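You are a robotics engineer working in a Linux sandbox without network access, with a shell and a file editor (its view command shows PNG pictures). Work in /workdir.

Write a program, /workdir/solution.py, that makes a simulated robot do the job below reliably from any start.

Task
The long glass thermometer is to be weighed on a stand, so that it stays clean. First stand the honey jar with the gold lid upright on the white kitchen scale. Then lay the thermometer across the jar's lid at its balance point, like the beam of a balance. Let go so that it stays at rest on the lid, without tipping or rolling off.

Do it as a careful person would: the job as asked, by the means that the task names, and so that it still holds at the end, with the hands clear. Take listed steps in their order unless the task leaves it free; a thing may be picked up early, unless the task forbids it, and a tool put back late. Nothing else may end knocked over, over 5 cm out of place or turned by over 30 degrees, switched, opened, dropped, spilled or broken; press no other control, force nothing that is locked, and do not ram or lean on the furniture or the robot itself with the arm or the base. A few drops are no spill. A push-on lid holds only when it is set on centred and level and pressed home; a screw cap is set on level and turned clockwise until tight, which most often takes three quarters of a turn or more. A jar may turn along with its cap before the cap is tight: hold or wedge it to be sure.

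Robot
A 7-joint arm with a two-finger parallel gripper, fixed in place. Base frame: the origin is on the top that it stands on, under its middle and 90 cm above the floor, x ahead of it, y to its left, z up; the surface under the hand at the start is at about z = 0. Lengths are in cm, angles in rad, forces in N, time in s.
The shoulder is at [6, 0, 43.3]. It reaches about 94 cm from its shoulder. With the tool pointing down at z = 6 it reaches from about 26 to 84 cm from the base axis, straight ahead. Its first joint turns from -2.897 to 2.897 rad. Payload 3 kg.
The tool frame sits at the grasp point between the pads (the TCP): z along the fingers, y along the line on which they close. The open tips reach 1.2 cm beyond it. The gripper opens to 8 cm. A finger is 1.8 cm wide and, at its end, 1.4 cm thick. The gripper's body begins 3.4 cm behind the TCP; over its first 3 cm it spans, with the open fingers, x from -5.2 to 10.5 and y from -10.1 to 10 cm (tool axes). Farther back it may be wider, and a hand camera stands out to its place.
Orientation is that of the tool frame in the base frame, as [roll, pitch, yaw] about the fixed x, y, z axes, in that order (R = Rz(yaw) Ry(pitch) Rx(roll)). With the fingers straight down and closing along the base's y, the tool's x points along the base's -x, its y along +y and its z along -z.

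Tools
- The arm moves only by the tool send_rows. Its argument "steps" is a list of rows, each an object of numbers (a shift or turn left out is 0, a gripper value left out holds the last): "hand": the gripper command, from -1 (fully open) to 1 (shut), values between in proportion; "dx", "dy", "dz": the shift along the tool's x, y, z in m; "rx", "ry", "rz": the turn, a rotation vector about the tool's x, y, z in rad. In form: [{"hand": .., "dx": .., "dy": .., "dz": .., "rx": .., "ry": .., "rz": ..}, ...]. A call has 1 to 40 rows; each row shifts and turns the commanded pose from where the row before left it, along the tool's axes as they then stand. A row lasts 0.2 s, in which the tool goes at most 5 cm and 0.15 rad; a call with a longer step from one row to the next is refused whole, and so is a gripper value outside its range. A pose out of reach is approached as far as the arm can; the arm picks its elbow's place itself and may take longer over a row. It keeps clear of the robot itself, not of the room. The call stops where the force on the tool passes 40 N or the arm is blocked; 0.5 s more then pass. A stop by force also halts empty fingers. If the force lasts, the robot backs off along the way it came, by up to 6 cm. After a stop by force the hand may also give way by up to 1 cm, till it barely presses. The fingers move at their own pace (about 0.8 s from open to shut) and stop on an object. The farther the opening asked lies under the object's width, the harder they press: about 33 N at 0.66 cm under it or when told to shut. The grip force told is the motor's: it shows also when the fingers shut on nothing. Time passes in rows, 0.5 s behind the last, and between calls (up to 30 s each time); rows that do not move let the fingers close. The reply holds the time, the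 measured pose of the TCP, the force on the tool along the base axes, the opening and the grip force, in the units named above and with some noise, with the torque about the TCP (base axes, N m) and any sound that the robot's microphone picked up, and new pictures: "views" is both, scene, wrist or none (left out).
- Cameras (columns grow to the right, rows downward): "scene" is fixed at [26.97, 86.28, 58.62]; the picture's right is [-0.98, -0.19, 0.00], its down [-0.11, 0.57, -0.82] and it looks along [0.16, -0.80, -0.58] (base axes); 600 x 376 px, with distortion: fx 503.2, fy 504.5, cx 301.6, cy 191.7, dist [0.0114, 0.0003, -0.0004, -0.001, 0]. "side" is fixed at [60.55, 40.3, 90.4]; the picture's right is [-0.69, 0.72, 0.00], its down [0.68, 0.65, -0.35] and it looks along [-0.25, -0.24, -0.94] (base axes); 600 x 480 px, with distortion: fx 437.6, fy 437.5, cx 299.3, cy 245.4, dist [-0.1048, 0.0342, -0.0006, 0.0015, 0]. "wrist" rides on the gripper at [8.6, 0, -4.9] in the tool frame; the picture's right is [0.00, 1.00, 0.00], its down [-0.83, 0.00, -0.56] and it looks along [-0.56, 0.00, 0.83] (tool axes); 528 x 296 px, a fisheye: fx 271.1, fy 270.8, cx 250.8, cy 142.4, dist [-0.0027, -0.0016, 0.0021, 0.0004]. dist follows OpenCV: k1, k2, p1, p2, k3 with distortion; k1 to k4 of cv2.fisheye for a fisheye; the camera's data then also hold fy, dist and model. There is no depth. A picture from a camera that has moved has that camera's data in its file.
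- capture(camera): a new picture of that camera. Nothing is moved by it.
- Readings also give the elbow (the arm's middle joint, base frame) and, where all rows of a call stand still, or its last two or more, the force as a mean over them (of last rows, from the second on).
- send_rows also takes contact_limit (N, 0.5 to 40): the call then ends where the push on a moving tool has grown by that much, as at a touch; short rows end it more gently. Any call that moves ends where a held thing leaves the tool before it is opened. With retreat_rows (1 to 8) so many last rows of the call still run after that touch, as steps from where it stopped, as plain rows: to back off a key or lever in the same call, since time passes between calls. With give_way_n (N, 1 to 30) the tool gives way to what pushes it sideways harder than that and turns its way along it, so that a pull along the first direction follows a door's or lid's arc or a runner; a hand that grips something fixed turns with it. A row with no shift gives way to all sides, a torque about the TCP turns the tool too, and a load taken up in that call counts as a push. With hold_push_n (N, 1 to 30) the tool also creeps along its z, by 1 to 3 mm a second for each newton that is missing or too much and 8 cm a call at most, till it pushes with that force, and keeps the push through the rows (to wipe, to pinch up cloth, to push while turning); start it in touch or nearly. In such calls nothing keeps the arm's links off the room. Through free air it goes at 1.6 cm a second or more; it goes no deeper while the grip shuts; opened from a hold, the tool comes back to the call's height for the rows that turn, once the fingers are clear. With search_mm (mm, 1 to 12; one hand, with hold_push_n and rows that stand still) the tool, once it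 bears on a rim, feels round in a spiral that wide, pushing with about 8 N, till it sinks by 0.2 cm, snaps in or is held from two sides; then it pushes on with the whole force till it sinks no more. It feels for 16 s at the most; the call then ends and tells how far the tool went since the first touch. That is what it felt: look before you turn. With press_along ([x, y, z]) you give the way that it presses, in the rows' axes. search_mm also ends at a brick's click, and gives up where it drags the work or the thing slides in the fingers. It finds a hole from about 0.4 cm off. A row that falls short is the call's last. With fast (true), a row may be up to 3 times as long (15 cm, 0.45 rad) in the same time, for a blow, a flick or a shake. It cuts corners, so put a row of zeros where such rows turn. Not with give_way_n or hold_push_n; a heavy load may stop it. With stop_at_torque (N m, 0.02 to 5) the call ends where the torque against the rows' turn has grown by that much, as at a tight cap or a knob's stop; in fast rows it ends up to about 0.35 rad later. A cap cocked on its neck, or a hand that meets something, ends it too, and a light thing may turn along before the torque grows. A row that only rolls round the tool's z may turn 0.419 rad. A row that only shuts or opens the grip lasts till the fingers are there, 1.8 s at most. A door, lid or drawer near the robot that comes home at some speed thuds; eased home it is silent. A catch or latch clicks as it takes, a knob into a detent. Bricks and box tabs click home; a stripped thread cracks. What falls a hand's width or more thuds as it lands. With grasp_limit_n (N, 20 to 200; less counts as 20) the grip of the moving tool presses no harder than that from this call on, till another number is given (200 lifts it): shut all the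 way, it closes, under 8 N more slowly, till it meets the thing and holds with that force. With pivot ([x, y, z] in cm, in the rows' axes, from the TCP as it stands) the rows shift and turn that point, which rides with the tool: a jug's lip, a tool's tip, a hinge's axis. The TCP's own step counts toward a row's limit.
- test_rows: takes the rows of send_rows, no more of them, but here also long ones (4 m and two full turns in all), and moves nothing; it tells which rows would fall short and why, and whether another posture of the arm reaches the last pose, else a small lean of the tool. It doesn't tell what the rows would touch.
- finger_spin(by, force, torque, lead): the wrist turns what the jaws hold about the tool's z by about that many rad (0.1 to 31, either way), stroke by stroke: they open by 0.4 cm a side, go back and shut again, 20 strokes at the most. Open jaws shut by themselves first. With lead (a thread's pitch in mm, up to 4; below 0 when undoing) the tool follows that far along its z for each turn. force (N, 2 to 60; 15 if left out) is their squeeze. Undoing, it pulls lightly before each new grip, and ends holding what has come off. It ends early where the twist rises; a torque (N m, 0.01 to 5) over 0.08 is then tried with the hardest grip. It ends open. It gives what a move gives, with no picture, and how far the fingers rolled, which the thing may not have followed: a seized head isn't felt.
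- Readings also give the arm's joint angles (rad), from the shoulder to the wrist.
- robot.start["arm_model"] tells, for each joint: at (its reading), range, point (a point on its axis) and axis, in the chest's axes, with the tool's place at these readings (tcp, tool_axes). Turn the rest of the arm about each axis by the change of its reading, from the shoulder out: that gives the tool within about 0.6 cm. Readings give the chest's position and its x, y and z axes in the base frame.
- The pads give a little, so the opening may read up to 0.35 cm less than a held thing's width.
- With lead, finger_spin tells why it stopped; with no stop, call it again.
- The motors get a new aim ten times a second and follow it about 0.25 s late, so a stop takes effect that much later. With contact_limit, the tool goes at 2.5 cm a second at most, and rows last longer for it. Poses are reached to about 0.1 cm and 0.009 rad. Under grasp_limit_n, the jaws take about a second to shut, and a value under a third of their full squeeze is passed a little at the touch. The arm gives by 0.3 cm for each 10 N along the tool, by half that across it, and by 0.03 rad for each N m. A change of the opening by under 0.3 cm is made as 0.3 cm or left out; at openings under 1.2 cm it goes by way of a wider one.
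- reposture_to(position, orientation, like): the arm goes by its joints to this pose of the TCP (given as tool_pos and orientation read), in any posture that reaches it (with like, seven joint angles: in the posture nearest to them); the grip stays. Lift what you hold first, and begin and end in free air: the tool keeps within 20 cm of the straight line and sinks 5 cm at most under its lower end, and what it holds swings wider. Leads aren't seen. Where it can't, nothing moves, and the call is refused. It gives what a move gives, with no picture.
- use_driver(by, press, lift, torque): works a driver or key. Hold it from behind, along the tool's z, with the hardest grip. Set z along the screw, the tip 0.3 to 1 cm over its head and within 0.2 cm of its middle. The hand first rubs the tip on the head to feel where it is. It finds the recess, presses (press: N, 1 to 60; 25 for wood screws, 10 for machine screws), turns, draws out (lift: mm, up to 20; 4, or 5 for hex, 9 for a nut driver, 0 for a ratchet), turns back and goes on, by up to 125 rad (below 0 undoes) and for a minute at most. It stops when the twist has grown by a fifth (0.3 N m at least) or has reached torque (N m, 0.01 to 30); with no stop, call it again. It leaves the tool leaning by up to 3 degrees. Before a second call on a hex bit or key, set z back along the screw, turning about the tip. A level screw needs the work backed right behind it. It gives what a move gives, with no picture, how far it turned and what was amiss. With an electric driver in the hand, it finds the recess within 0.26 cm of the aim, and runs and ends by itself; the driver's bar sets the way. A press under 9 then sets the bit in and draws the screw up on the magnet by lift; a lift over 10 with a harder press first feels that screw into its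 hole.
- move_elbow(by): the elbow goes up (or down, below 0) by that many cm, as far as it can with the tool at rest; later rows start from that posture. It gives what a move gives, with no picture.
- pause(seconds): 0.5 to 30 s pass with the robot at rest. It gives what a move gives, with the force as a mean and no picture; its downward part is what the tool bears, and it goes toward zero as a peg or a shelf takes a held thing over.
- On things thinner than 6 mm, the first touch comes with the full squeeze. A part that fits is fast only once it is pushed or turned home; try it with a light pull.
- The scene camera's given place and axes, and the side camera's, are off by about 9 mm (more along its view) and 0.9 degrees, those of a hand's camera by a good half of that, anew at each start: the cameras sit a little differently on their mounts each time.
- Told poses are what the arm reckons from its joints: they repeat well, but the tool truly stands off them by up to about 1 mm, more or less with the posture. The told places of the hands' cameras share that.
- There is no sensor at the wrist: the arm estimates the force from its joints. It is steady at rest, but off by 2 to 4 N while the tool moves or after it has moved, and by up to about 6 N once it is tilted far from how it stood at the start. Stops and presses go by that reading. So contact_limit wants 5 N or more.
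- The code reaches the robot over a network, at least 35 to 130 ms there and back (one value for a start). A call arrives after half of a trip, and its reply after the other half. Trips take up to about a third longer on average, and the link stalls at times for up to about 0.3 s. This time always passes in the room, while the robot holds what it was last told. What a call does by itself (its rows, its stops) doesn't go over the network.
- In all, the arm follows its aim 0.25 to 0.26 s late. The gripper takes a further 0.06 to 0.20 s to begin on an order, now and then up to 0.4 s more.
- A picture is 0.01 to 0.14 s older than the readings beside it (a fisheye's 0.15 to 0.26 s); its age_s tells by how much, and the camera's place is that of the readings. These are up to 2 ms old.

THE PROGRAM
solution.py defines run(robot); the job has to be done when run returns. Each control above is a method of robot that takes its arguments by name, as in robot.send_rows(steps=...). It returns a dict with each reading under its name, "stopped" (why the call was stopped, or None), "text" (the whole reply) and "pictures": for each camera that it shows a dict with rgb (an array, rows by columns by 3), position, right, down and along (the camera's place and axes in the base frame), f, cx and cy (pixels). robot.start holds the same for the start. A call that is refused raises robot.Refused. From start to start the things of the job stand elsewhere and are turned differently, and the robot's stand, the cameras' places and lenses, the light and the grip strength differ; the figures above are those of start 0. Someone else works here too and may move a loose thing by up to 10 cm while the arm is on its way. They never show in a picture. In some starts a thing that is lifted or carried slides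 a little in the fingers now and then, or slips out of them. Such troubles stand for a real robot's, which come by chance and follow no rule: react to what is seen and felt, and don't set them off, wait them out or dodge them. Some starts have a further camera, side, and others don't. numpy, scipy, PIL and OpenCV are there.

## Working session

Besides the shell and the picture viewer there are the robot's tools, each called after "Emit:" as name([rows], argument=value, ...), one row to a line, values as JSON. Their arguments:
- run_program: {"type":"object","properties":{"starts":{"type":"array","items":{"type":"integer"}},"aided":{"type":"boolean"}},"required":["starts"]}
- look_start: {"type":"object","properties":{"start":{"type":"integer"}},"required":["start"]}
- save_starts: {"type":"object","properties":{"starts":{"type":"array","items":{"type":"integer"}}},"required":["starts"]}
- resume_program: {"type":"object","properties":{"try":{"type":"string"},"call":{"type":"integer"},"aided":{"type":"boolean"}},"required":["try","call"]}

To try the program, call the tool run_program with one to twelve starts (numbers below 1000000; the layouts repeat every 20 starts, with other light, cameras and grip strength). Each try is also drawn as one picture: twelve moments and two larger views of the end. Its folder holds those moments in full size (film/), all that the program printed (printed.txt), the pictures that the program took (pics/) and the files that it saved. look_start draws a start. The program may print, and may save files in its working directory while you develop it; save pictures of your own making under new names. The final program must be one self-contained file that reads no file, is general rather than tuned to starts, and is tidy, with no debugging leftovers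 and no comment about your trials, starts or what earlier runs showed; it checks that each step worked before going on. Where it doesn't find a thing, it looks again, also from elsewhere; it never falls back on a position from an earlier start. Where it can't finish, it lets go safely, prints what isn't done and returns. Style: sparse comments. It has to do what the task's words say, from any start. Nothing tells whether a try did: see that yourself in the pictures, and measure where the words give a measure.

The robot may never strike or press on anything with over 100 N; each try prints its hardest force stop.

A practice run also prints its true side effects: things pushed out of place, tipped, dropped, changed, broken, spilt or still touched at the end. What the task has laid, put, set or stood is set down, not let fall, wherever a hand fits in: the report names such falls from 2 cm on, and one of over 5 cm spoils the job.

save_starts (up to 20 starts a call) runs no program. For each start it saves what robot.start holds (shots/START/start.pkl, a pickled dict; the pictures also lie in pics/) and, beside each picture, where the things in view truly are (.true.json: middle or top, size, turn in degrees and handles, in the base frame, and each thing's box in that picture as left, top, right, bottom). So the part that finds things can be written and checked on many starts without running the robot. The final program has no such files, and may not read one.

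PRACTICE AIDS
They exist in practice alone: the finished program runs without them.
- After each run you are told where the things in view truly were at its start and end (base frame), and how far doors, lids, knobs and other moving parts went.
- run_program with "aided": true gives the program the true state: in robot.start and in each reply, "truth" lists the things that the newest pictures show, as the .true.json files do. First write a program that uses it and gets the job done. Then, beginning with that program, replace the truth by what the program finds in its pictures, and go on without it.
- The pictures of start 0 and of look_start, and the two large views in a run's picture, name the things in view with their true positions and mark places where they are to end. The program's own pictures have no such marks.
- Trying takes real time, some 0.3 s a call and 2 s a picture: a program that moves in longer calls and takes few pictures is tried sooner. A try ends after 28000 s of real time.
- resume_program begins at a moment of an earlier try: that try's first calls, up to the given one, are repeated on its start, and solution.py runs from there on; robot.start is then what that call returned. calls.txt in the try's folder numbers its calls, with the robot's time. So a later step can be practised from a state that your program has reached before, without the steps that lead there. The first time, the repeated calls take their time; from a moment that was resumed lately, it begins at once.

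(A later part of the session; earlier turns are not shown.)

```bash
cd /workdir && ls -la . dev runs | head -80 && cat dev/arm_head.py && cat dev/aided_body2.py && cat dev/mont.py dev/brief.sh dev/sum.py
```

```text
.:
total 36
drwxr-xr-x  7 agent agent 4096 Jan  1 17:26 .
drwxr-xr-x 22 root  root  4096 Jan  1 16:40 ..
drwxr-xr-x  2 agent agent 4096 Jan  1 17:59 dev
drwxr-xr-x  2 agent agent 4096 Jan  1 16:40 pics
drwxr-xr-x 24 agent agent 4096 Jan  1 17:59 runs
drwxr-xr-x 22 agent agent 4096 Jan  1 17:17 shots
-rw-r--r--  1 agent agent 7358 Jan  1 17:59 solution.py
drwxr-xr-x  3 agent agent 4096 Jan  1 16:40 start0

dev:
total 28928
drwxr-xr-x 2 agent agent    4096 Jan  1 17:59 .
drwxr-xr-x 7 agent agent    4096 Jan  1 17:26 ..
-rw-r--r-- 1 agent agent 1855541 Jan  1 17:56 a.png
-rw-r--r-- 1 agent agent    2228 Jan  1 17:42 aided_body.py
-rw-r--r-- 1 agent agent    4513 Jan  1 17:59 aided_body2.py
-rw-r--r-- 1 agent agent    6442 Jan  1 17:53 aided_collect.py
-rw-r--r-- 1 agent agent    2845 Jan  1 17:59 arm_head.py
-rw-r--r-- 1 agent agent 3828753 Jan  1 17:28 b.png
-rw-r--r-- 1 agent agent     137 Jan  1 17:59 brief.sh
-rw-r--r-- 1 agent agent 3653038 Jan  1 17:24 m_scene_0.png
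-rw-r--r-- 1 agent agent  909798 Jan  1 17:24 m_scene_18.png
-rw-r--r-- 1 agent agent 3608409 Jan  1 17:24 m_scene_9.png
-rw-r--r-- 1 agent agent 4755341 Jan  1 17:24 m_side_0.png
-rw-r--r-- 1 agent agent 1029047 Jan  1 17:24 m_side_18.png
-rw-r--r-- 1 agent agent 4675940 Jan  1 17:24 m_side_9.png
-rw-r--r-- 1 agent agent 2411134 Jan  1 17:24 m_wrist_0.png
-rw-r--r-- 1 agent agent  520594 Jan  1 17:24 m_wrist_18.png
-rw-r--r-- 1 agent agent 2309608 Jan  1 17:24 m_wrist_9.png
-rw-r--r-- 1 agent agent     615 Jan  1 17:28 mont.py
-rw-r--r-- 1 agent agent     991 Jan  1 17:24 sum.py

runs:
total 96
drwxr-xr-x 24 agent agent 4096 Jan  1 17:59 .
drwxr-xr-x  7 agent agent 4096 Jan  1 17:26 ..
drwxr-xr-x  4 agent agent 4096 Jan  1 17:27 002_start0
drwxr-xr-x  4 agent agent 4096 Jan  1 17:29 003_start0
drwxr-xr-x  4 agent agent 4096 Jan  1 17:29 003_start1
drwxr-xr-x  4 agent agent 4096 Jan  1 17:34 004_start0
drwxr-xr-x  4 agent agent 4096 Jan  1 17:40 005_start0
drwxr-xr-x  4 agent agent 4096 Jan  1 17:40 005_start1
drwxr-xr-x  4 agent agent 4096 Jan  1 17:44 006_start2
drwxr-xr-x  4 agent agent 4096 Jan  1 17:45 006_start3
drwxr-xr-x  4 agent agent 4096 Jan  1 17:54 007_start12
drwxr-xr-x  4 agent agent 4096 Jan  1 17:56 007_start4
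drwxr-xr-x  4 agent agent 4096 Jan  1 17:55 007_start5
drwxr-xr-x  4 agent agent 4096 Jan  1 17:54 007_start6
drwxr-xr-x  4 agent agent 4096 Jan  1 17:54 007_start7
drwxr-xr-x  4 agent agent 4096 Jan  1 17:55 007_start8
drwxr-xr-x  4 agent agent 4096 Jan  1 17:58 008_start5
drwxr-xr-x  4 agent agent 4096 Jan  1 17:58 008_start6
drwxr-xr-x  4 agent agent 4096 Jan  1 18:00 009_start13
drwxr-xr-x  4 agent agent 4096 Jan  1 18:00 009_start17
drwxr-xr-x  4 agent agent 4096 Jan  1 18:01 009_start19
drwxr-xr-x  4 agent agent 4096 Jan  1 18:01 009_start4
drwxr-xr-x  4 agent agent 4096 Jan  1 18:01 009_start5
drwxr-xr-x  4 agent agent 4096 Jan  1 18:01 009_start9
import json
import numpy as np
from scipy.spatial.transform import Rotation as Rot

def down(psi):
    return Rot.from_euler('xyz',[np.pi,0,np.pi+psi]).as_matrix()

class Arm:
    verbose=False
    def __init__(s,robot):
        s.r=robot; s.last=robot.start; s.T={}
        s.note(robot.start); s.cp,s.cR=s.p,s.R
    def note(s,rep):
        if 'tool_pos' in rep: s.last=rep
        for t in (rep.get('truth') or []):
            if isinstance(t,dict): s.T[t['name']]=t
        return rep
    @property
    def p(s): return np.array(s.last['tool_pos'],float)
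    @property
    def R(s): return Rot.from_euler('xyz',s.last['orientation']).as_matrix()
    def move(s,p,R=None,step=4.0,hand=None,rest=0,**kw):
        p=np.array(p,float); p0,R0=s.cp,s.cR
        R=R0 if R is None else R
        w=Rot.from_matrix(R0.T@R).as_rotvec()
        n=int(max(1,np.ceil(np.linalg.norm(p-p0)/step),np.ceil(np.linalg.norm(w)/0.14)))
        rows=[]
        for i in range(n):
            Ri=R0@Rot.from_rotvec(w*i/n).as_matrix()
            d=Ri.T@(p-p0)/n/100
            row=dict(dx=d[0],dy=d[1],dz=d[2],rx=w[0]/n,ry=w[1]/n,rz=w[2]/n)
            if hand is not None: row['hand']=hand
            rows.append({k:float(v) for k,v in row.items()})
        rows+=[{'dx':0.0}]*rest
        rep=s.note(s.r.send_rows(steps=rows,**kw))
        if rep['stopped']:
            d=p-p0; t=np.clip((s.p-p0)@d/max(d@d,1e-9),0,1)
            s.cp=p0+t*d; s.cR=R0@Rot.from_rotvec(w*t).as_matrix()
        elif np.linalg.norm(s.p-p)>0.5 or 'out of reach' in rep['text']:
            s.cp,s.cR=s.p,s.R; print('SHORT',p,s.p,rep['joint angles'])
        else: s.cp,s.cR=p,R
        q=rep['joint angles']
        if abs(q[2])>0.35 or abs(q[4])>0.6: print('twist',p.round(0),q)
        if s.verbose or rep["stopped"]: s.show("move",p)
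        return rep
    def swing(s,p,psi):
        q=s.last['joint angles']; b=np.arctan2(p[1],p[0]-6)
        t=s.last['clock']
        rep=s.note(s.r.reposture_to(position=[float(x) for x in p],orientation=[np.pi,0,float((psi+2*np.pi)%(2*np.pi)-np.pi)],like=[float(b),q[1],0,q[3],0,q[5],float(b-psi)]))
        s.cp,s.cR=np.array(p,float),down(psi)
        if s.sv: print('swing',round(rep['clock']-t,1),(s.p-p).round(2),rep['joint angles'],rep['stopped'])
    sv=True
    def show(s,tag,p=None):
        l=s.last
        print(tag,None if p is None else np.round(p,2),l['clock'],l['tool_pos'],l['orientation'],'F',l['ft_force'],'gap',l['finger_gap'],l['grasp_force'],(l['stopped'] or '')[:60])
    def grip(s,h,n=1,**kw):
        rep=s.note(s.r.send_rows(steps=[{'hand':h}]*n,**kw)); return rep
    def tr(s,keys=('honey jar','lab thermometer')):
        for k in keys:
            t=s.T.get(k); print('   ',k,t and (t['centre'],t['yaw'],t['tilt'],t['foot_top_z']))
    def cap(s,c='wrist'):
        return s.note(s.r.capture(camera=c))

import pickle
LOG=[]
TH='lab thermometer'
def shot(a,tag,cam='wrist'):
    rep=a.cap(cam)
    LOG.append(dict(tag=tag,cam=cam,pic=rep['pictures'][cam],T=json.loads(json.dumps(a.T)),p=a.p,R=a.R,gap=a.last['finger_gap']))
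def C(a,k): return np.array(a.T[k].get('centre',a.T[k].get('top')))
def unit(t): return np.array([np.cos(t),np.sin(t),0])
def at(c,z): return np.array([c[0],c[1],z])
def job(a):
    mean=(C(a,'lid')+C(a,TH)+C(a,'kitchen scale pan'))/3
    b=np.arctan2(mean[1],mean[0]); P=at(unit(b)*50,32)
    for d in (2.8,1.4,0):
        a.swing(P,b+d); a.move(P,rest=1); shot(a,'survey')
    a.sv=False
    for k in range(5):
        jar=C(a,'lid'); psi=np.arctan2(jar[1],jar[0])
        a.move(at(jar,23),down(psi),hand=-1,rest=2); shot(a,'jar23')
        if np.linalg.norm(C(a,'lid')-jar)>0.4: print('jar moved 23',C(a,'lid')-jar); continue
        a.move(at(jar,13),rest=2); shot(a,'jar13')
        if np.linalg.norm(C(a,'lid')-jar)>0.4: print('jar moved 13',C(a,'lid')-jar); a.move(at(jar,23)); continue
        a.move(at(jar,9),step=1,contact_limit=8); shot(a,'jar9')
        if np.linalg.norm(C(a,'lid')-jar)>0.4: print('jar moved 9',C(a,'lid')-jar); a.move(at(jar,23)); continue
        a.grip(1,n=2)
        shot(a,'jargrip')
        def jh(tag,r):
            shot(a,tag); d=C(a,'lid')-a.p
            if d[2]<0: print(tag,'lid in hand',d.round(2),a.T['lid']['tilt'],r['finger_gap'],r['ft_force'])
        r=a.move(at(jar,10.5),step=0.5,rest=2); jh('jarheld',r)
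        if not(r['stopped'] or r['finger_gap']<5): r=a.move(at(jar,13.2),step=0.7,rest=2); jh('jarheld2',r)
        if r['stopped'] or r['finger_gap']<5: print('jar lost'); a.grip(-1); a.move(at(jar,23)); continue
        pan=C(a,'kitchen scale pan')
        r=a.move(at(pan,13.2),step=1.5,rest=2); jh('overscale',r)
        if r['stopped'] or r['finger_gap']<5: print('jar lost in carry'); a.tr(); a.grip(-1); a.move(at(a.cp,23)); continue
        if np.linalg.norm(C(a,'kitchen scale pan')-pan)>0.4: print('scale moved'); pan=C(a,'kitchen scale pan'); a.move(at(pan,12.6),step=2)
        a.verbose=False
        a.move(at(pan,10),step=0.3,contact_limit=6)
        a.grip(-1)
        a.move(at(pan,21),rest=2); shot(a,'placed')
        break
    for k in range(6):
        c=C(a,TH); yaw=np.radians(a.T[TH]['yaw']); b=np.arctan2(c[1],c[0]); psi=(yaw-b+np.pi/2)%np.pi-np.pi/2+b
        g=c+0.7*unit(yaw); ok=True
        for tag,q,kw in (('rod26',at(c-8*unit(psi),26),dict(hand=-1)),('rod18',at(c-9*unit(psi),18),{}),('rod8',at(g,8.5),dict(hand=0.25,contact_limit=6)),('rod1',at(g,1.3),dict(step=0.5,contact_limit=6))):
            r=a.move(q,down(psi),rest=2,**kw); shot(a,tag)
            if tag=='rod8': shot(a,tag,'scene')
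            if np.linalg.norm(C(a,TH)-c)>0.4: print('rod moved',tag,C(a,TH)-c,a.T[TH]['tilt']); ok=False; break
            if r['stopped'] and a.p[2]>2: print('blocked'); return
        if not ok: a.move(at(a.cp,26),rest=2); shot(a,'rodagain'); continue
        def inhand(tag):
            shot(a,tag); t=a.T[TH]; d=a.R.T@(C(a,TH)-a.p)
            if d[2]>0.85 or abs(abs(d[0])-0.7)>0.3 or t['foot_top_z'][1]-t['foot_top_z'][0]>1.5: print(tag,d.round(2),t['tilt'],t['foot_top_z'],a.last['finger_gap'])
        a.grip(1,grasp_limit_n=20); inhand('held1')
        r=a.move(at(g,3),step=0.5,rest=2); inhand('held3'); shot(a,'held3','scene')
        if r['finger_gap']>0.5: r=a.move(at(g,16),step=2,rest=2); inhand('held16')
        if r['finger_gap']>0.5:
            lid=C(a,'lid'); r=a.move(at(lid,17),step=2,rest=2); inhand('overlid'); shot(a,'overlid','scene')
        if r['finger_gap']<0.5: print('rod lost'); a.tr(); a.move(at(a.cp,26),hand=-1,rest=2); shot(a,'rodagain'); continue
        if np.linalg.norm(C(a,'lid')-lid)>0.4: print('jar moved on scale'); lid=C(a,'lid')
        a.move(at(lid,14.2),step=1)
        a.move(at(lid,12.6),step=0.1,contact_limit=5); inhand('touch')
        a.grip(0.6,n=4); inhand('loose')
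        a.grip(0,n=4)
        a.move(at(lid,18),step=1,rest=2); shot(a,'up18')
        a.move(at(lid+9*unit(psi),28),step=2); a.swing(at(lid+9*unit(psi),32),psi+np.pi if psi<1.0 else psi+np.pi-0.5); a.move(a.cp,rest=1); shot(a,'up30')
        a.note(a.r.pause(seconds=5)); shot(a,'end'); shot(a,'end','scene'); a.tr((TH,'lid'))
        return
def run(robot):
    a=Arm(robot)
    for c,p in robot.start['pictures'].items(): LOG.append(dict(tag='start',cam=c,pic=p,T=json.loads(json.dumps(a.T)),p=a.p,R=a.R,gap=8))
    try: job(a)
    finally: pickle.dump(LOG,open('log.pkl','wb'))
import sys,cv2,numpy as np
out=sys.argv[1]; cols=int(sys.argv[2]); sc=float(sys.argv[3]); fs=sys.argv[4:]
ims=[]
for f in fs:
    im=cv2.imread(f)
    im=cv2.resize(im,None,fx=sc,fy=sc,interpolation=cv2.INTER_CUBIC if sc>1 else cv2.INTER_AREA)
    cv2.putText(im,'/'.join(f.split('/')[-3::2]),(4,16),0,0.5,(0,255,255),1); ims.append(im)
h=max(i.shape[0] for i in ims); w=max(i.shape[1] for i in ims)
ims=[cv2.copyMakeBorder(i,0,h-i.shape[0],0,w-i.shape[1],0) for i in ims]
while len(ims)%cols: ims.append(np.zeros_like(ims[0]))
cv2.imwrite(out,np.vstack([np.hstack(ims[k:k+cols]) for k in range(0,len(ims),cols)]))
for d in $(ls -d runs/*|tail -$1); do echo "## $d"; cat $d/printed.txt | grep -v 'stopped in row.*force on the tool' | cut -c1-200; done
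import pickle,json,glob,numpy as np,cv2
for s in range(20):
    T={}
    for f in glob.glob(f'shots/{s}/pics/*.true.json'):
        for t in json.load(open(f))['things']: T[t['name']]=t
    print('==',s, [k for k in T if k not in('honey jar','lid','lab thermometer','kitchen scale','kitchen scale pan','kitchen scale tare button')])
    for k in ['honey jar','lid','lab thermometer','kitchen scale','kitchen scale pan']:
        t=T.get(k)
        if t: print('  ',k,t.get('centre',t.get('top')),t['size'],t['yaw'],t.get('foot_top_z'))
for cam in ['scene','side','wrist']:
    ims=[pickle.load(open(f'shots/{s}/start.pkl','rb'))['pictures'][cam]['rgb'].copy() for s in range(20)]
    for i,im in enumerate(ims): cv2.putText(im,str(i),(5,25),0,0.9,(255,255,0),2)
    for j in range(0,20,9):
        sub=ims[j:j+9]
        while len(sub)%3: sub.append(np.zeros_like(ims[0]))
        cv2.imwrite(f'dev/m_{cam}_{j}.png',np.vstack([np.hstack(sub[k:k+3]) for k in range(0,len(sub),3)])[:,:,::-1])
```

View /workdir/start0/pics/000_scene.png

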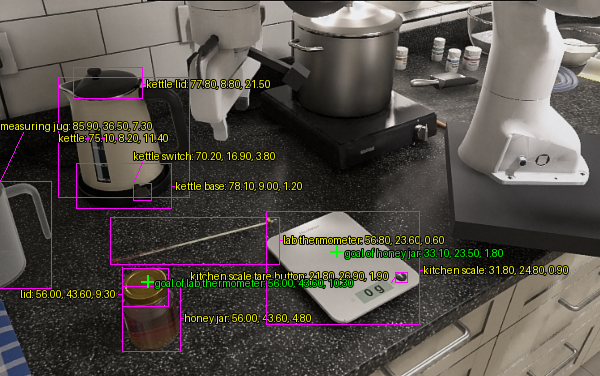

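```bash
cd /workdir && cat > dev/lg.py <<'EOF'
import pickle,glob,numpy as np,cv2
def load(run): return pickle.load(open(f'/workdir/runs/{run}/log.pkl','rb'))
def mont(ims,cols,out,labels=None,sc=1):
    o=[]
    for i,im in enumerate(ims):
        if im.ndim==2: im=np.dstack([im]*3)
        im=np.clip(im,0,255).astype(np.uint8).copy()
        if sc!=1: im=cv2.resize(im,None,fx=sc,fy=sc,interpolation=cv2.INTER_CUBIC if sc>1 else cv2.INTER_AREA)
        if labels: cv2.putText(im,str(labels[i]),(4,16),0,0.5,(255,255,0),1)
        o.append(im)
    h=max(i.shape[0] for i in o); w=max(i.shape[1] for i in o)
    o=[cv2.copyMakeBorder(i,0,h-i.shape[0]+2,0,w-i.shape[1]+2,0) for i in o]
    while len(o)%cols: o.append(np.zeros_like(o[0]))
    cv2.imwrite(out,np.vstack([np.hstack(o[k:k+cols]) for k in range(0,len(o),cols)])[:,:,::-1])
EOF
cd dev && python -c "
from lg import *
L=load('009_start9')
print([(e['tag'],e['cam']) for e in L])
W=[e for e in L if e['cam']=='wrist']
mont([e['pic']['rgb'] for e in W[:12]],3,'a.png',[e['tag'] for e in W[:12]])
mont([e['pic']['rgb'] for e in W[12:]],3,'b.png',[e['tag'] for e in W[12:]])
print({k:v for k,v in W[1]['pic'].items() if k!='rgb'})
print(W[1]['T']['lab thermometer'])
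"
```

```text
[('start', 'scene'), ('start', 'wrist'), ('start', 'side'), ('survey', 'wrist'), ('survey', 'wrist'), ('survey', 'wrist'), ('jar23', 'wrist'), ('jar13', 'wrist'), ('jar9', 'wrist'), ('jargrip', 'wrist'), ('jarheld', 'wrist'), ('jarheld2', 'wrist'), ('overscale', 'wrist'), ('placed', 'wrist'), ('rod26', 'wrist'), ('rod18', 'wrist'), ('rod8', 'wrist'), ('rod8', 'scene'), ('rod1', 'wrist'), ('held1', 'wrist'), ('held3', 'wrist'), ('held3', 'scene'), ('held16', 'wrist'), ('overlid', 'wrist'), ('overlid', 'scene'), ('touch', 'wrist'), ('loose', 'wrist'), ('up18', 'wrist'), ('up30', 'wrist'), ('end', 'wrist'), ('end', 'scene')]
{'position': array([52.22, 25.78, 36.92]), 'right': array([ 0.1648, -0.9863,  0.0025]), 'down': array([-0.8158, -0.1349,  0.5623]), 'along': array([-0.5543, -0.0947, -0.8269]), 'f': 271.1, 'cx': 250.8, 'cy': 142.4, 'fy': 270.8, 'dist': array([-0.0027, -0.0016,  0.0021,  0.0004]), 'model': 'fisheye', 'age_s': 0.187}
{'name': 'lab thermometer', 'centre': [60.0, 18.7, 0.6], 'size': [30.0, 1.1, 1.1], 'yaw': -130.0, 'tilt': 0, 'foot_top_z': [0.0, 1.1]}
```

View /workdir/dev/a.png

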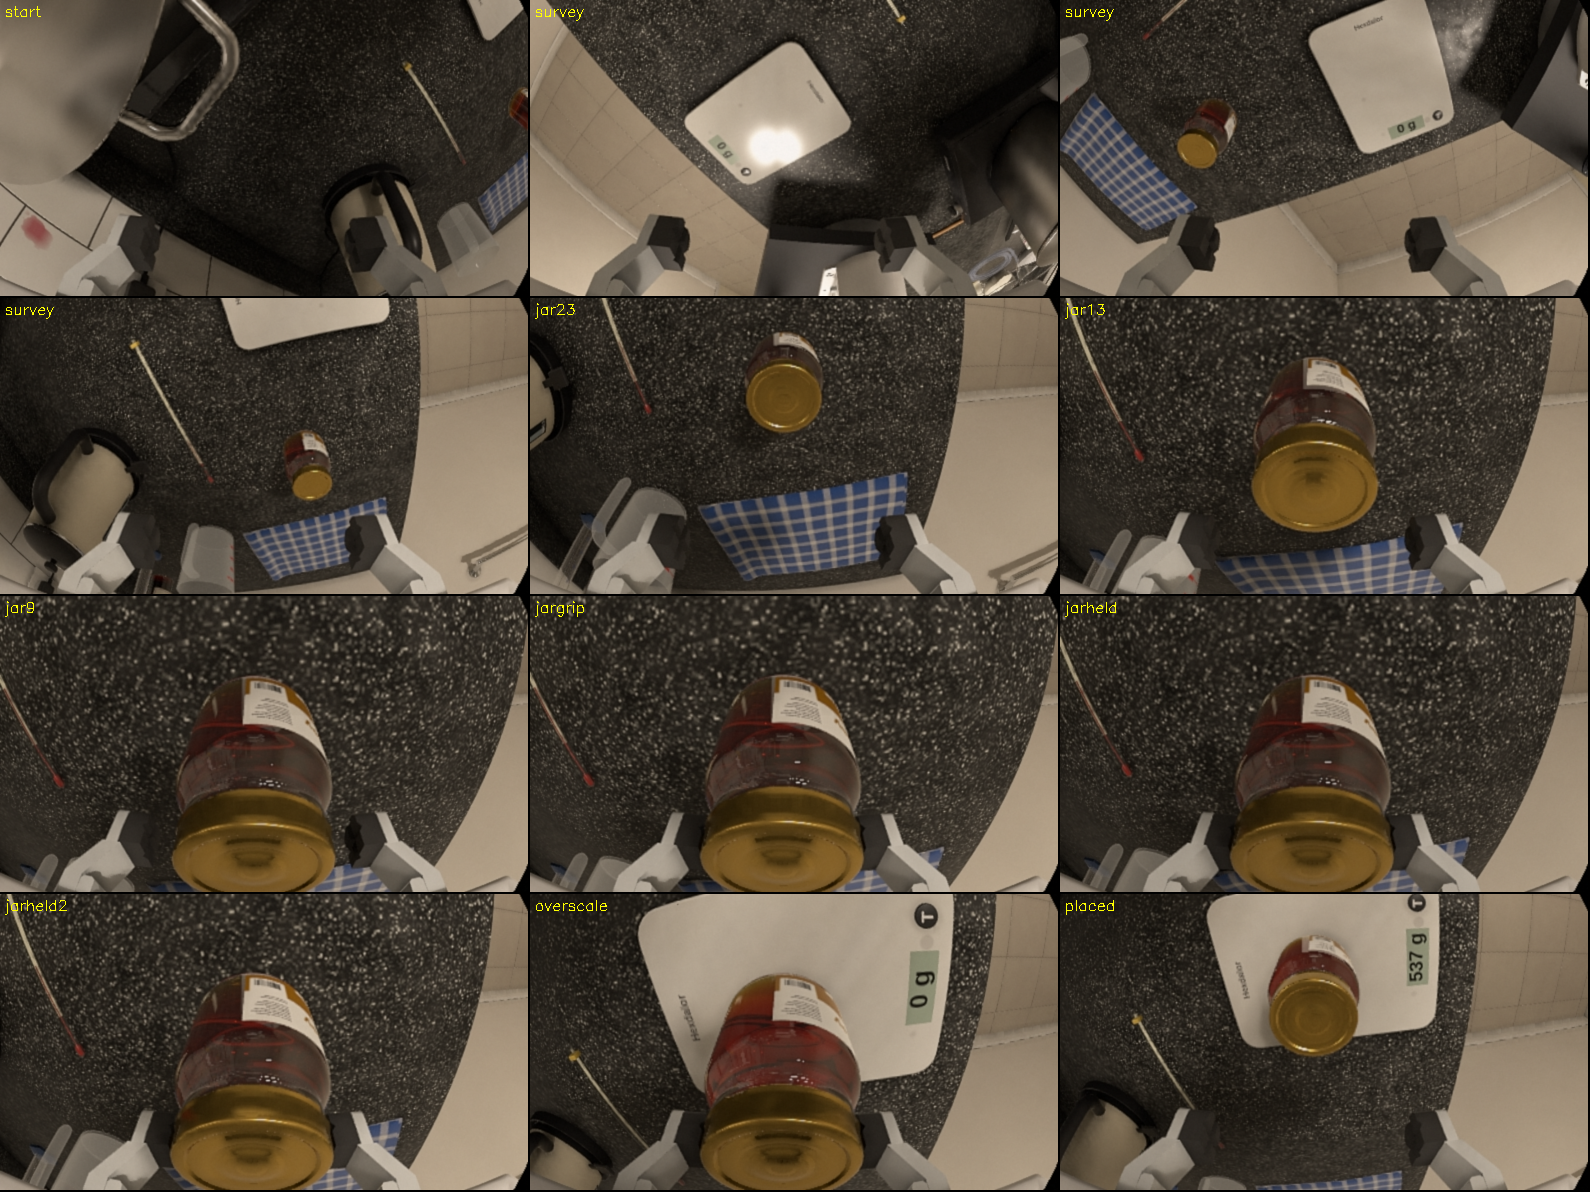

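View /workdir/dev/b.png

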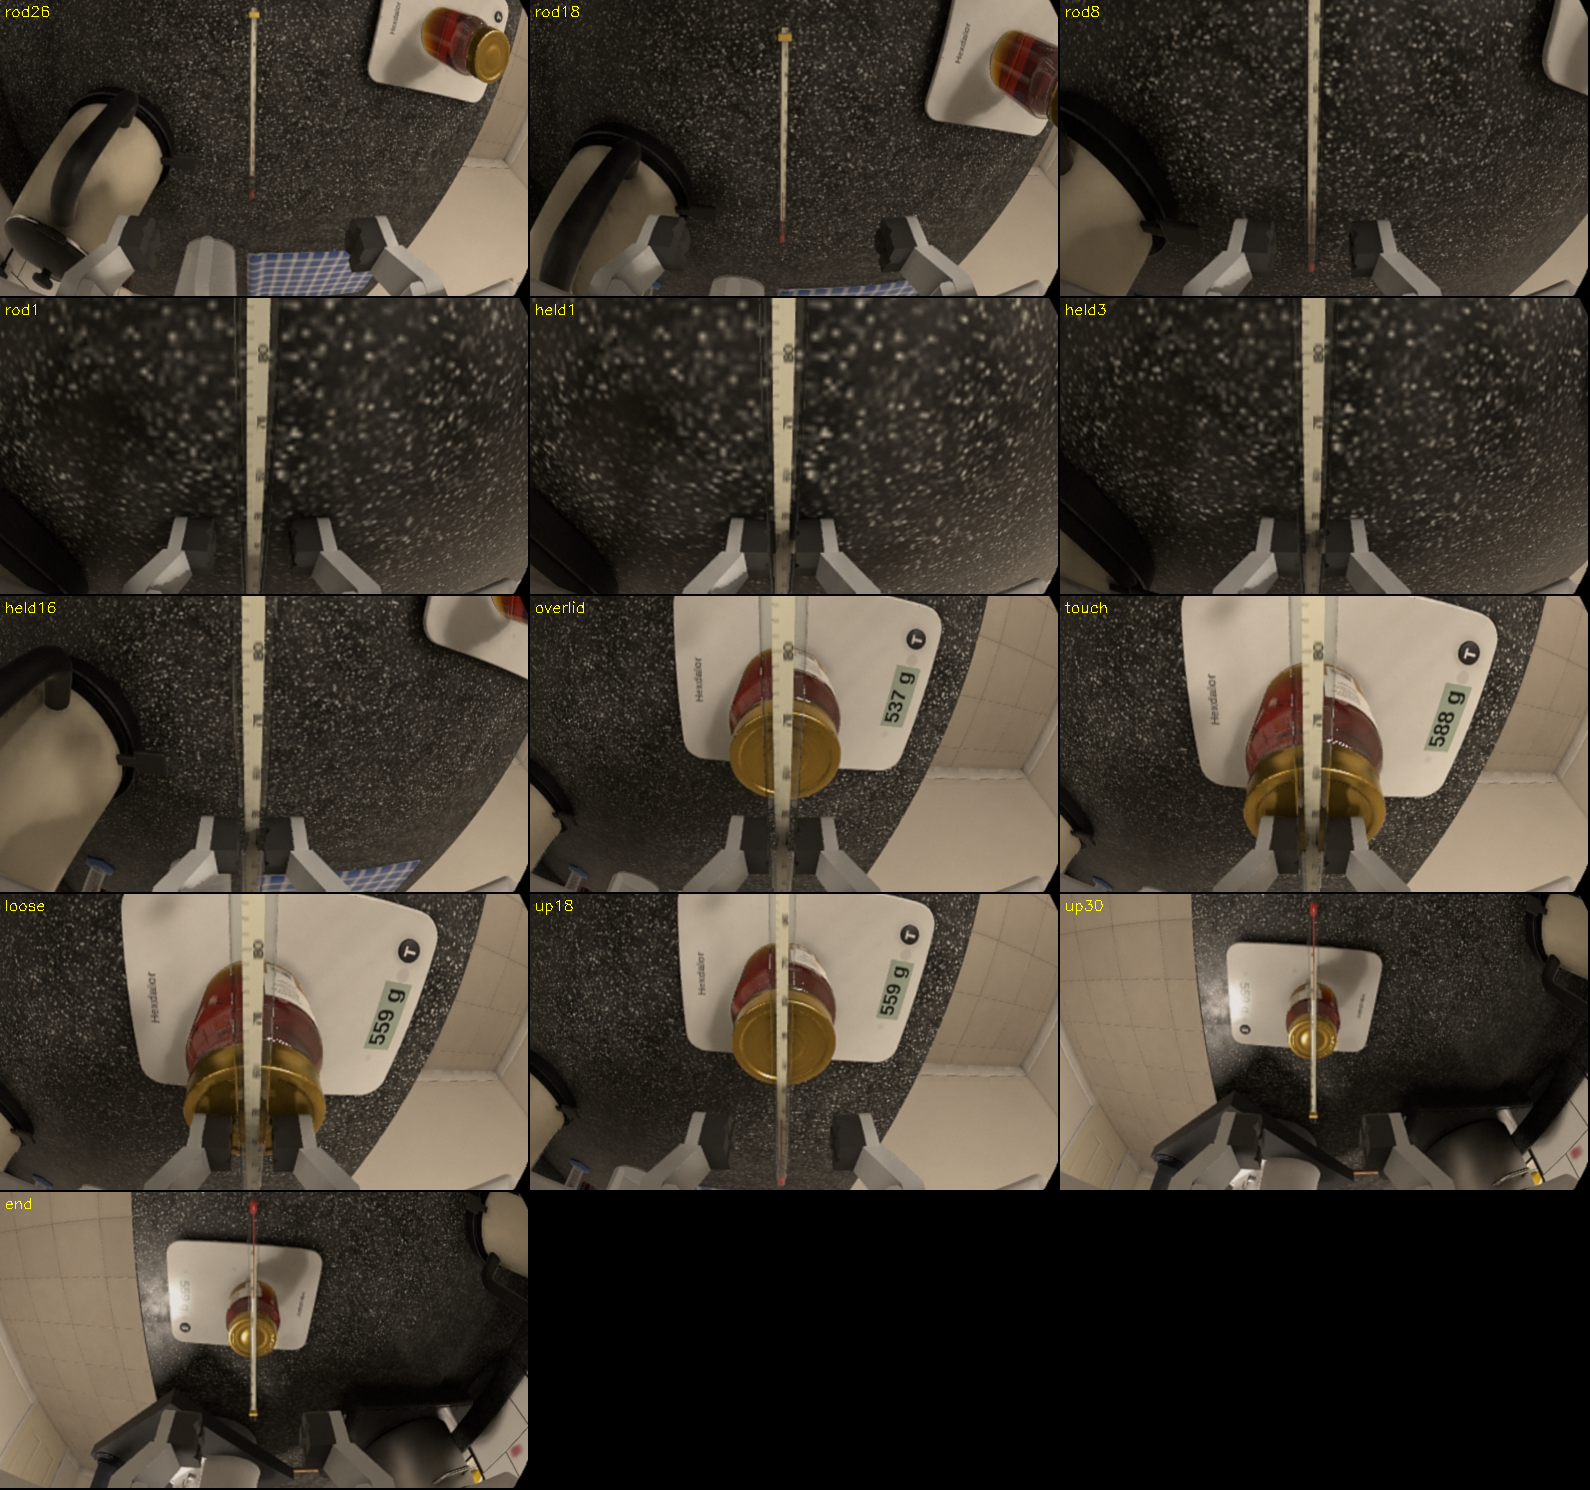

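```bash
cd /workdir/dev && cat > v0.py <<'EOF'
import cv2
import numpy as np
from scipy.optimize import least_squares
from scipy.spatial.transform import Rotation


def unit(angle):
    return np.array([np.cos(angle), np.sin(angle)])


def across(u):
    return np.array([-u[1], u[0]])


def at(xy, z):
    return np.array([xy[0], xy[1], z], float)


def blur(image, sigma):
    return cv2.GaussianBlur(image, (0, 0), sigma)


class Grid:
    """A level raster: columns run along `angle`, the middle cell lies on `centre`."""

    def __init__(self, centre, half_length, half_width, cell, angle=0.0):
        self.centre, self.cell, self.u = np.array(centre[:2], float), cell, unit(angle)
        self.s, self.t = (np.arange(-round(h / cell), round(h / cell) + 1) * cell for h in (half_length, half_width))

    def xy(self, col, row):
        s, t = np.asarray(col) * self.cell + self.s[0], np.asarray(row) * self.cell + self.t[0]
        return self.centre + s[..., None] * self.u + t[..., None] * across(self.u)

    def points(self, z):
        xy = self.xy(*np.meshgrid(np.arange(len(self.s)), np.arange(len(self.t))))
        return np.dstack([xy, np.full(xy.shape[:2], z)])


class View:
    """A picture with its camera; `mount` corrects the told pose (turn and shift in camera axes)."""

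    def __init__(self, picture, mount=None):
        self.rgb = np.asarray(picture['rgb'], np.float32)
        self.told_axes = np.column_stack([picture[k] for k in ('right', 'down', 'along')])
        self.told_place = np.array(picture['position'], float)
        self.focal = np.array([picture['f'], picture.get('fy', picture['f'])])
        self.middle = np.array([picture['cx'], picture['cy']])
        self.dist = np.r_[picture.get('dist', []), np.zeros(5)]
        self.fisheye = picture.get('model') == 'fisheye'
        self.remount(np.zeros(6) if mount is None else mount)

    def remount(self, mount):
        self.axes = self.told_axes @ Rotation.from_rotvec(mount[:3]).as_matrix()
        self.place = self.told_place + self.told_axes @ mount[3:]

    def project(self, points):
        x, y, z = np.moveaxis((points - self.place) @ self.axes, -1, 0)
        k = self.dist
        if self.fisheye:
            r = np.hypot(x, y) + 1e-9
            a = np.arctan2(r, z)
            gain = a * np.polyval([k[3], k[2], k[1], k[0], 1], a * a) / r
            u, v, seen = x * gain, y * gain, a < 1.05
        else:
            x, y = x / np.maximum(z, 1e-3), y / np.maximum(z, 1e-3)
            q = x * x + y * y
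            gain = np.polyval([k[4], k[1], k[0], 1], q)
            u = x * gain + 2 * k[2] * x * y + k[3] * (q + 2 * x * x)
            v = y * gain + 2 * k[3] * x * y + k[2] * (q + 2 * y * y)
            seen = q < 1.5
        pixels = np.stack([u, v], -1) * self.focal + self.middle
        return pixels, seen & np.all((pixels >= 0) & (pixels <= np.array(self.rgb.shape[1::-1]) - 1), -1)

    def sample(self, points):
        pixels, seen = self.project(points)
        pixels = np.where(seen[..., None], pixels, 0).astype(np.float32)
        return cv2.remap(self.rgb, pixels, None, cv2.INTER_LINEAR) * seen[..., None], seen
EOF
cat > t1.py <<'EOF'
from v0 import *
from lg import *
import time,sys
def grain(view,grid):
    rgb,seen=view.sample(grid.points(0.0))
    g=np.log(rgb.mean(2)+10)
    return (blur(g,0.7)-blur(g,3)).astype(np.float32), cv2.erode(seen.astype(np.uint8),np.ones((9,9)))>0
def peak(score):
    _,best,_,(c,r)=cv2.minMaxLoc(score)
    if not(0<c<score.shape[1]-1 and 0<r<score.shape[0]-1): return 0,None
    def sub(a,b,d): return (a-d)/(2*(a-2*b+d)-1e-9)
    return best,np.array([c+sub(*score[r,c-1:c+2]),r+sub(*score[r-1:r+2,c])])
def calibrate(views,centre,verbose=False):
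    grid=Grid(centre,36,36,0.15)
    maps=[grain(v,grid) for v in views]
    H,S=16,16
    pairs=[]
    for i,a in enumerate(views):
        for j in range(i):
            (ga,sa),(gb,sb)=maps[i],maps[j]; got=[]
            for r in range(H+S,ga.shape[0]-H-S,24):
                for c in range(H+S,ga.shape[1]-H-S,24):
                    if not(sa[r-H:r+H,c-H:c+H].all() and sb[r-H:r+H,c-H:c+H].all()): continue
                    sc=cv2.matchTemplate(gb[r-H-S:r+H+S+1,c-H-S:c+H+S+1],ga[r-H:r+H+1,c-H:c+H+1],cv2.TM_CCOEFF_NORMED)
                    best,p=peak(sc)
                    if best>0.45 and (sc>0.7*best).sum()<25: got.append((grid.xy(c,r),grid.xy(*(p-S+[c,r]))))
            if got:
                got=np.array(got)
                rays=[(np.c_[got[:,k],np.zeros(len(got))]-v.place)@v.axes for k,v in enumerate((a,views[j]))]
                pairs.append((a,views[j],*rays))
    def res(m,prior=True):
        for v in views: v.remount(m)
        def hit(v,rays):
            d=rays@v.axes.T
            return v.place[:2]-d[:,:2]*v.place[2]/d[:,2:]
        e=[(hit(a,ra)-hit(b,rb)).ravel() for a,b,ra,rb in pairs]
        return np.concatenate(e+([0.1*m[:3]/0.01,0.1*m[3:]/0.5] if prior else []))
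    fit=least_squares(res,np.zeros(6),loss='soft_l1',f_scale=0.1)
    fit=least_squares(res,fit.x,loss='cauchy',f_scale=0.1)
    e=res(fit.x,False)
    if verbose: print([len(p[2]) for p in pairs],'before',np.median(abs(res(np.zeros(6),False))).round(3),'after',np.median(abs(e)).round(3),np.degrees(fit.x[:3]).round(2),fit.x[3:].round(2))
    res(fit.x)
    return fit.x
if __name__=='__main__':
  M={}
  for run in sorted(glob.glob('../runs/*/log.pkl')):
    run=run.split('/')[2]; L=load(run); print(run)
    t=time.time()
    V=[View(e['pic']) for e in L if e['tag']=='survey']
    calibrate(V,L[4]['p'],True); print(round(time.time()-t,2))
    V=[View(e['pic']) for e in L if e['cam']=='wrist' and e['tag'] in('survey','jar23','rod26','rod18','placed','up30')]
    M[run]=calibrate(V,L[4]['p'],True)
  pickle.dump(M,open('mounts.pkl','wb'))
EOF
python t1.py
```

```text
007_start12
[65, 115, 84] before 0.258 after 0.015 [ 0.01  0.05 -0.03] [ 1.000e-02 -1.339e+01  3.467e+01]
0.4
[65, 115, 84, 30, 31, 29, 93, 81, 112, 31, 76, 75, 89, 29, 89, 73, 66, 81, 23, 80, 88, 93, 68, 106, 16, 104, 78, 71] before 0.144 after 0.03 [ 0.22  0.38 -0.11] [-0.65  0.23 -0.22]
007_start4
[71, 122, 97] before 0.334 after 0.015 [-0.39  1.28  0.14] [ -0.09 -13.2   34.21]
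0.35
[71, 122, 97, 37, 33, 34, 36, 34, 35, 42, 36, 34, 35, 42, 43, 36, 34, 35, 42, 43, 43, 37, 34, 35, 43, 43, 43, 43, 106, 95, 124, 32, 33, 33, 32, 33, 98, 77, 113, 24, 25, 25, 25, 25, 129, 105, 96, 125, 32, 33, 32, 31, 32, 153, 128, 98, 77, 112, 24, 25, 24, 24, 25, 128, 141, 126, 107, 94, 124, 32, 33, 33, 32, 33, 153, 127, 146, 128, 98, 78, 110, 24, 24, 25, 25, 26, 129, 143, 127, 140, 127, 107, 94, 124, 30, 30, 32, 31, 31, 151, 130, 147, 129, 149, 128, 99, 78, 113, 24, 26, 27, 25, 26, 129, 138, 127, 138, 127, 140, 125, 106, 96, 127, 30, 32, 32, 32, 31, 151, 130, 150, 130, 151, 129, 149, 128, 99, 79, 111, 23, 23, 23, 24, 24, 128, 143, 128, 140, 127, 141, 128, 140, 128, 107, 96, 124, 31, 31, 33, 32, 32, 149, 129, 148, 129, 149, 128, 151, 129, 149, 129, 99, 79, 112, 23, 26, 27, 25, 26, 127, 141, 128, 140, 128, 141, 126, 142, 125, 141, 126] before 0.119 after 0.023 [-0.21  0.32 -0.23] [-0.   -0.    0.64]
007_start5
[65, 113, 80] before 0.855 after 0.02 [ 0.46 -0.09 -0.31] [ 1.000e-02 -1.267e+01  3.288e+01]
0.3
[65, 113, 80, 21, 17, 17, 22, 16, 18, 31, 22, 16, 18, 31, 33, 21, 17, 18, 31, 33, 33, 22, 16, 18, 31, 33, 33, 33, 89, 78, 101, 19, 19, 19, 19, 19, 90, 75, 101, 19, 18, 18, 18, 18, 103, 57, 50, 60, 21, 21, 21, 21, 21, 66, 61] before 0.22 after 0.02 [0.21 0.1  0.72] [ 0.71 -0.04 -0.1 ]
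007_start6
[67, 120, 94] before 0.621 after 0.036 [0.14 0.3  0.03] [ -0.06 -13.5   35.  ]
0.3
[67, 120, 94, 31, 29, 27, 110, 83, 125, 33, 105, 37, 81, 25, 91, 75, 37, 61, 28, 79, 93, 126, 67, 101, 34, 110, 107, 84] before 0.426 after 0.028 [-0.19 -0.34  0.78] [-0.31  0.35  1.1 ]
007_start7
[67, 120, 88] before 0.311 after 0.026 [ 0.05 -0.43 -0.14] [ -0.04 -12.54  32.76]
0.29
[67, 120, 88, 9, 8, 9, 109, 78, 122, 10, 95, 80, 111, 6, 109, 88, 61, 102, 6, 97, 105, 113, 71, 113, 5, 120, 101, 91] before 0.25 after 0.028 [-0.31 -0.51  0.36] [ 0.38  0.32 -0.46]
007_start8
[60, 118, 86] before 0.493 after 0.021 [ 0.05 -0.08  0.02] [-3.000e-02 -1.342e+01  3.498e+01]
0.3
[60, 118, 86, 38, 38, 34, 38, 38, 36, 52, 100, 81, 113, 44, 44, 65, 74, 75, 42, 41, 88, 66, 68, 73, 33, 33, 79, 80, 76, 80, 92, 39, 39, 96, 91, 89, 77, 69, 85, 32, 32, 84, 76, 79, 91, 104, 78, 115, 33, 33, 121, 76, 66, 92, 80] before 0.245 after 0.029 [-0.42 -0.16  0.48] [0.15 0.24 0.04]
009_start13
[46, 25, 78] before 0.351 after 0.027 [58.04  0.14  0.07] [  0.05 -13.61  35.32]
0.35
[46, 25, 78, 32, 35, 41, 84, 111, 31, 24, 78, 112, 34, 110, 19, 45, 95, 24, 88, 104, 82, 30, 28, 43, 18, 20] before 0.191 after 0.029 [ 0.26 -0.34 -0.42] [ 0.04  0.1  -0.02]
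009_start17
[46, 24, 77] before 0.457 after 0.034 [-0.12  2.71  0.05] [ -0.11 -13.11  34.1 ]
0.28
[46, 24, 77, 2, 43, 62, 38, 74, 104, 51, 30, 73, 96, 56, 96, 18, 51, 81, 46, 80, 102, 75, 20, 34, 45, 30, 26] before 0.369 after 0.03 [-0.71 -0.2   0.05] [ 0.55 -0.41 -0.75]
009_start19
[56, 28, 78] before 0.452 after 0.04 [ 0.06  0.09 -0.04] [  0.03 -11.12  28.61]
0.27
[56, 28, 78, 22, 24, 42, 80, 111, 19, 24, 79, 109, 23, 99, 22, 64, 102, 17, 92, 106, 33, 80, 122, 27, 120, 119, 111, 23, 59, 97, 21, 99, 98, 86, 118, 81, 21, 47, 63, 22, 25, 42, 36] before 0.21 after 0.023 [ 0.17 -0.22  0.22] [ 0.29 -0.34  0.04]
009_start4
[46, 22, 83] before 0.543 after 0.038 [ 0.3  -1.88 -0.25] [ 3.000e-02 -1.297e+01  3.372e+01]
0.28
[46, 22, 83, 27, 27, 40, 82, 113, 24, 20, 84, 124, 27, 128, 17, 69, 122, 24, 111, 128, 23, 78, 106, 31, 104, 121, 104, 17, 79, 110, 26, 104, 118, 109, 113, 86, 29, 36, 46, 32, 32, 10, 13] before 0.175 after 0.027 [-0.14  0.33 -0.2 ] [-0.01  0.05  0.63]
009_start5
[49, 23, 71] before 1.309 after 0.03 [ 0.76 -0.11 -0.18] [ 3.000e-02 -1.243e+01  3.218e+01]
0.25
[49, 23, 71, 34, 41, 46, 71, 108, 28, 17, 70, 127, 42, 114, 17, 63, 118, 34, 111, 119, 33, 68, 121, 31, 119, 125, 119, 30, 60, 113, 27, 105, 111, 109, 128, 98, 28, 31, 42, 20, 20, 40, 36] before 0.198 after 0.021 [0.12 0.05 0.72] [ 0.74 -0.15 -0.1 ]
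009_start9
[60, 28, 80] before 0.533 after 0.025 [ 0.5  -0.43 -0.15] [ 0.06 -4.92 12.68]
0.25
[60, 28, 80, 3, 45, 55, 49, 86, 110, 43, 30, 78, 116, 48, 102, 23, 69, 113, 43, 96, 112, 74, 22, 43, 1, 63, 23, 28] before 0.226 after 0.028 [ 0.45 -0.37 -0.35] [ 0.09  0.23 -0.64]
```

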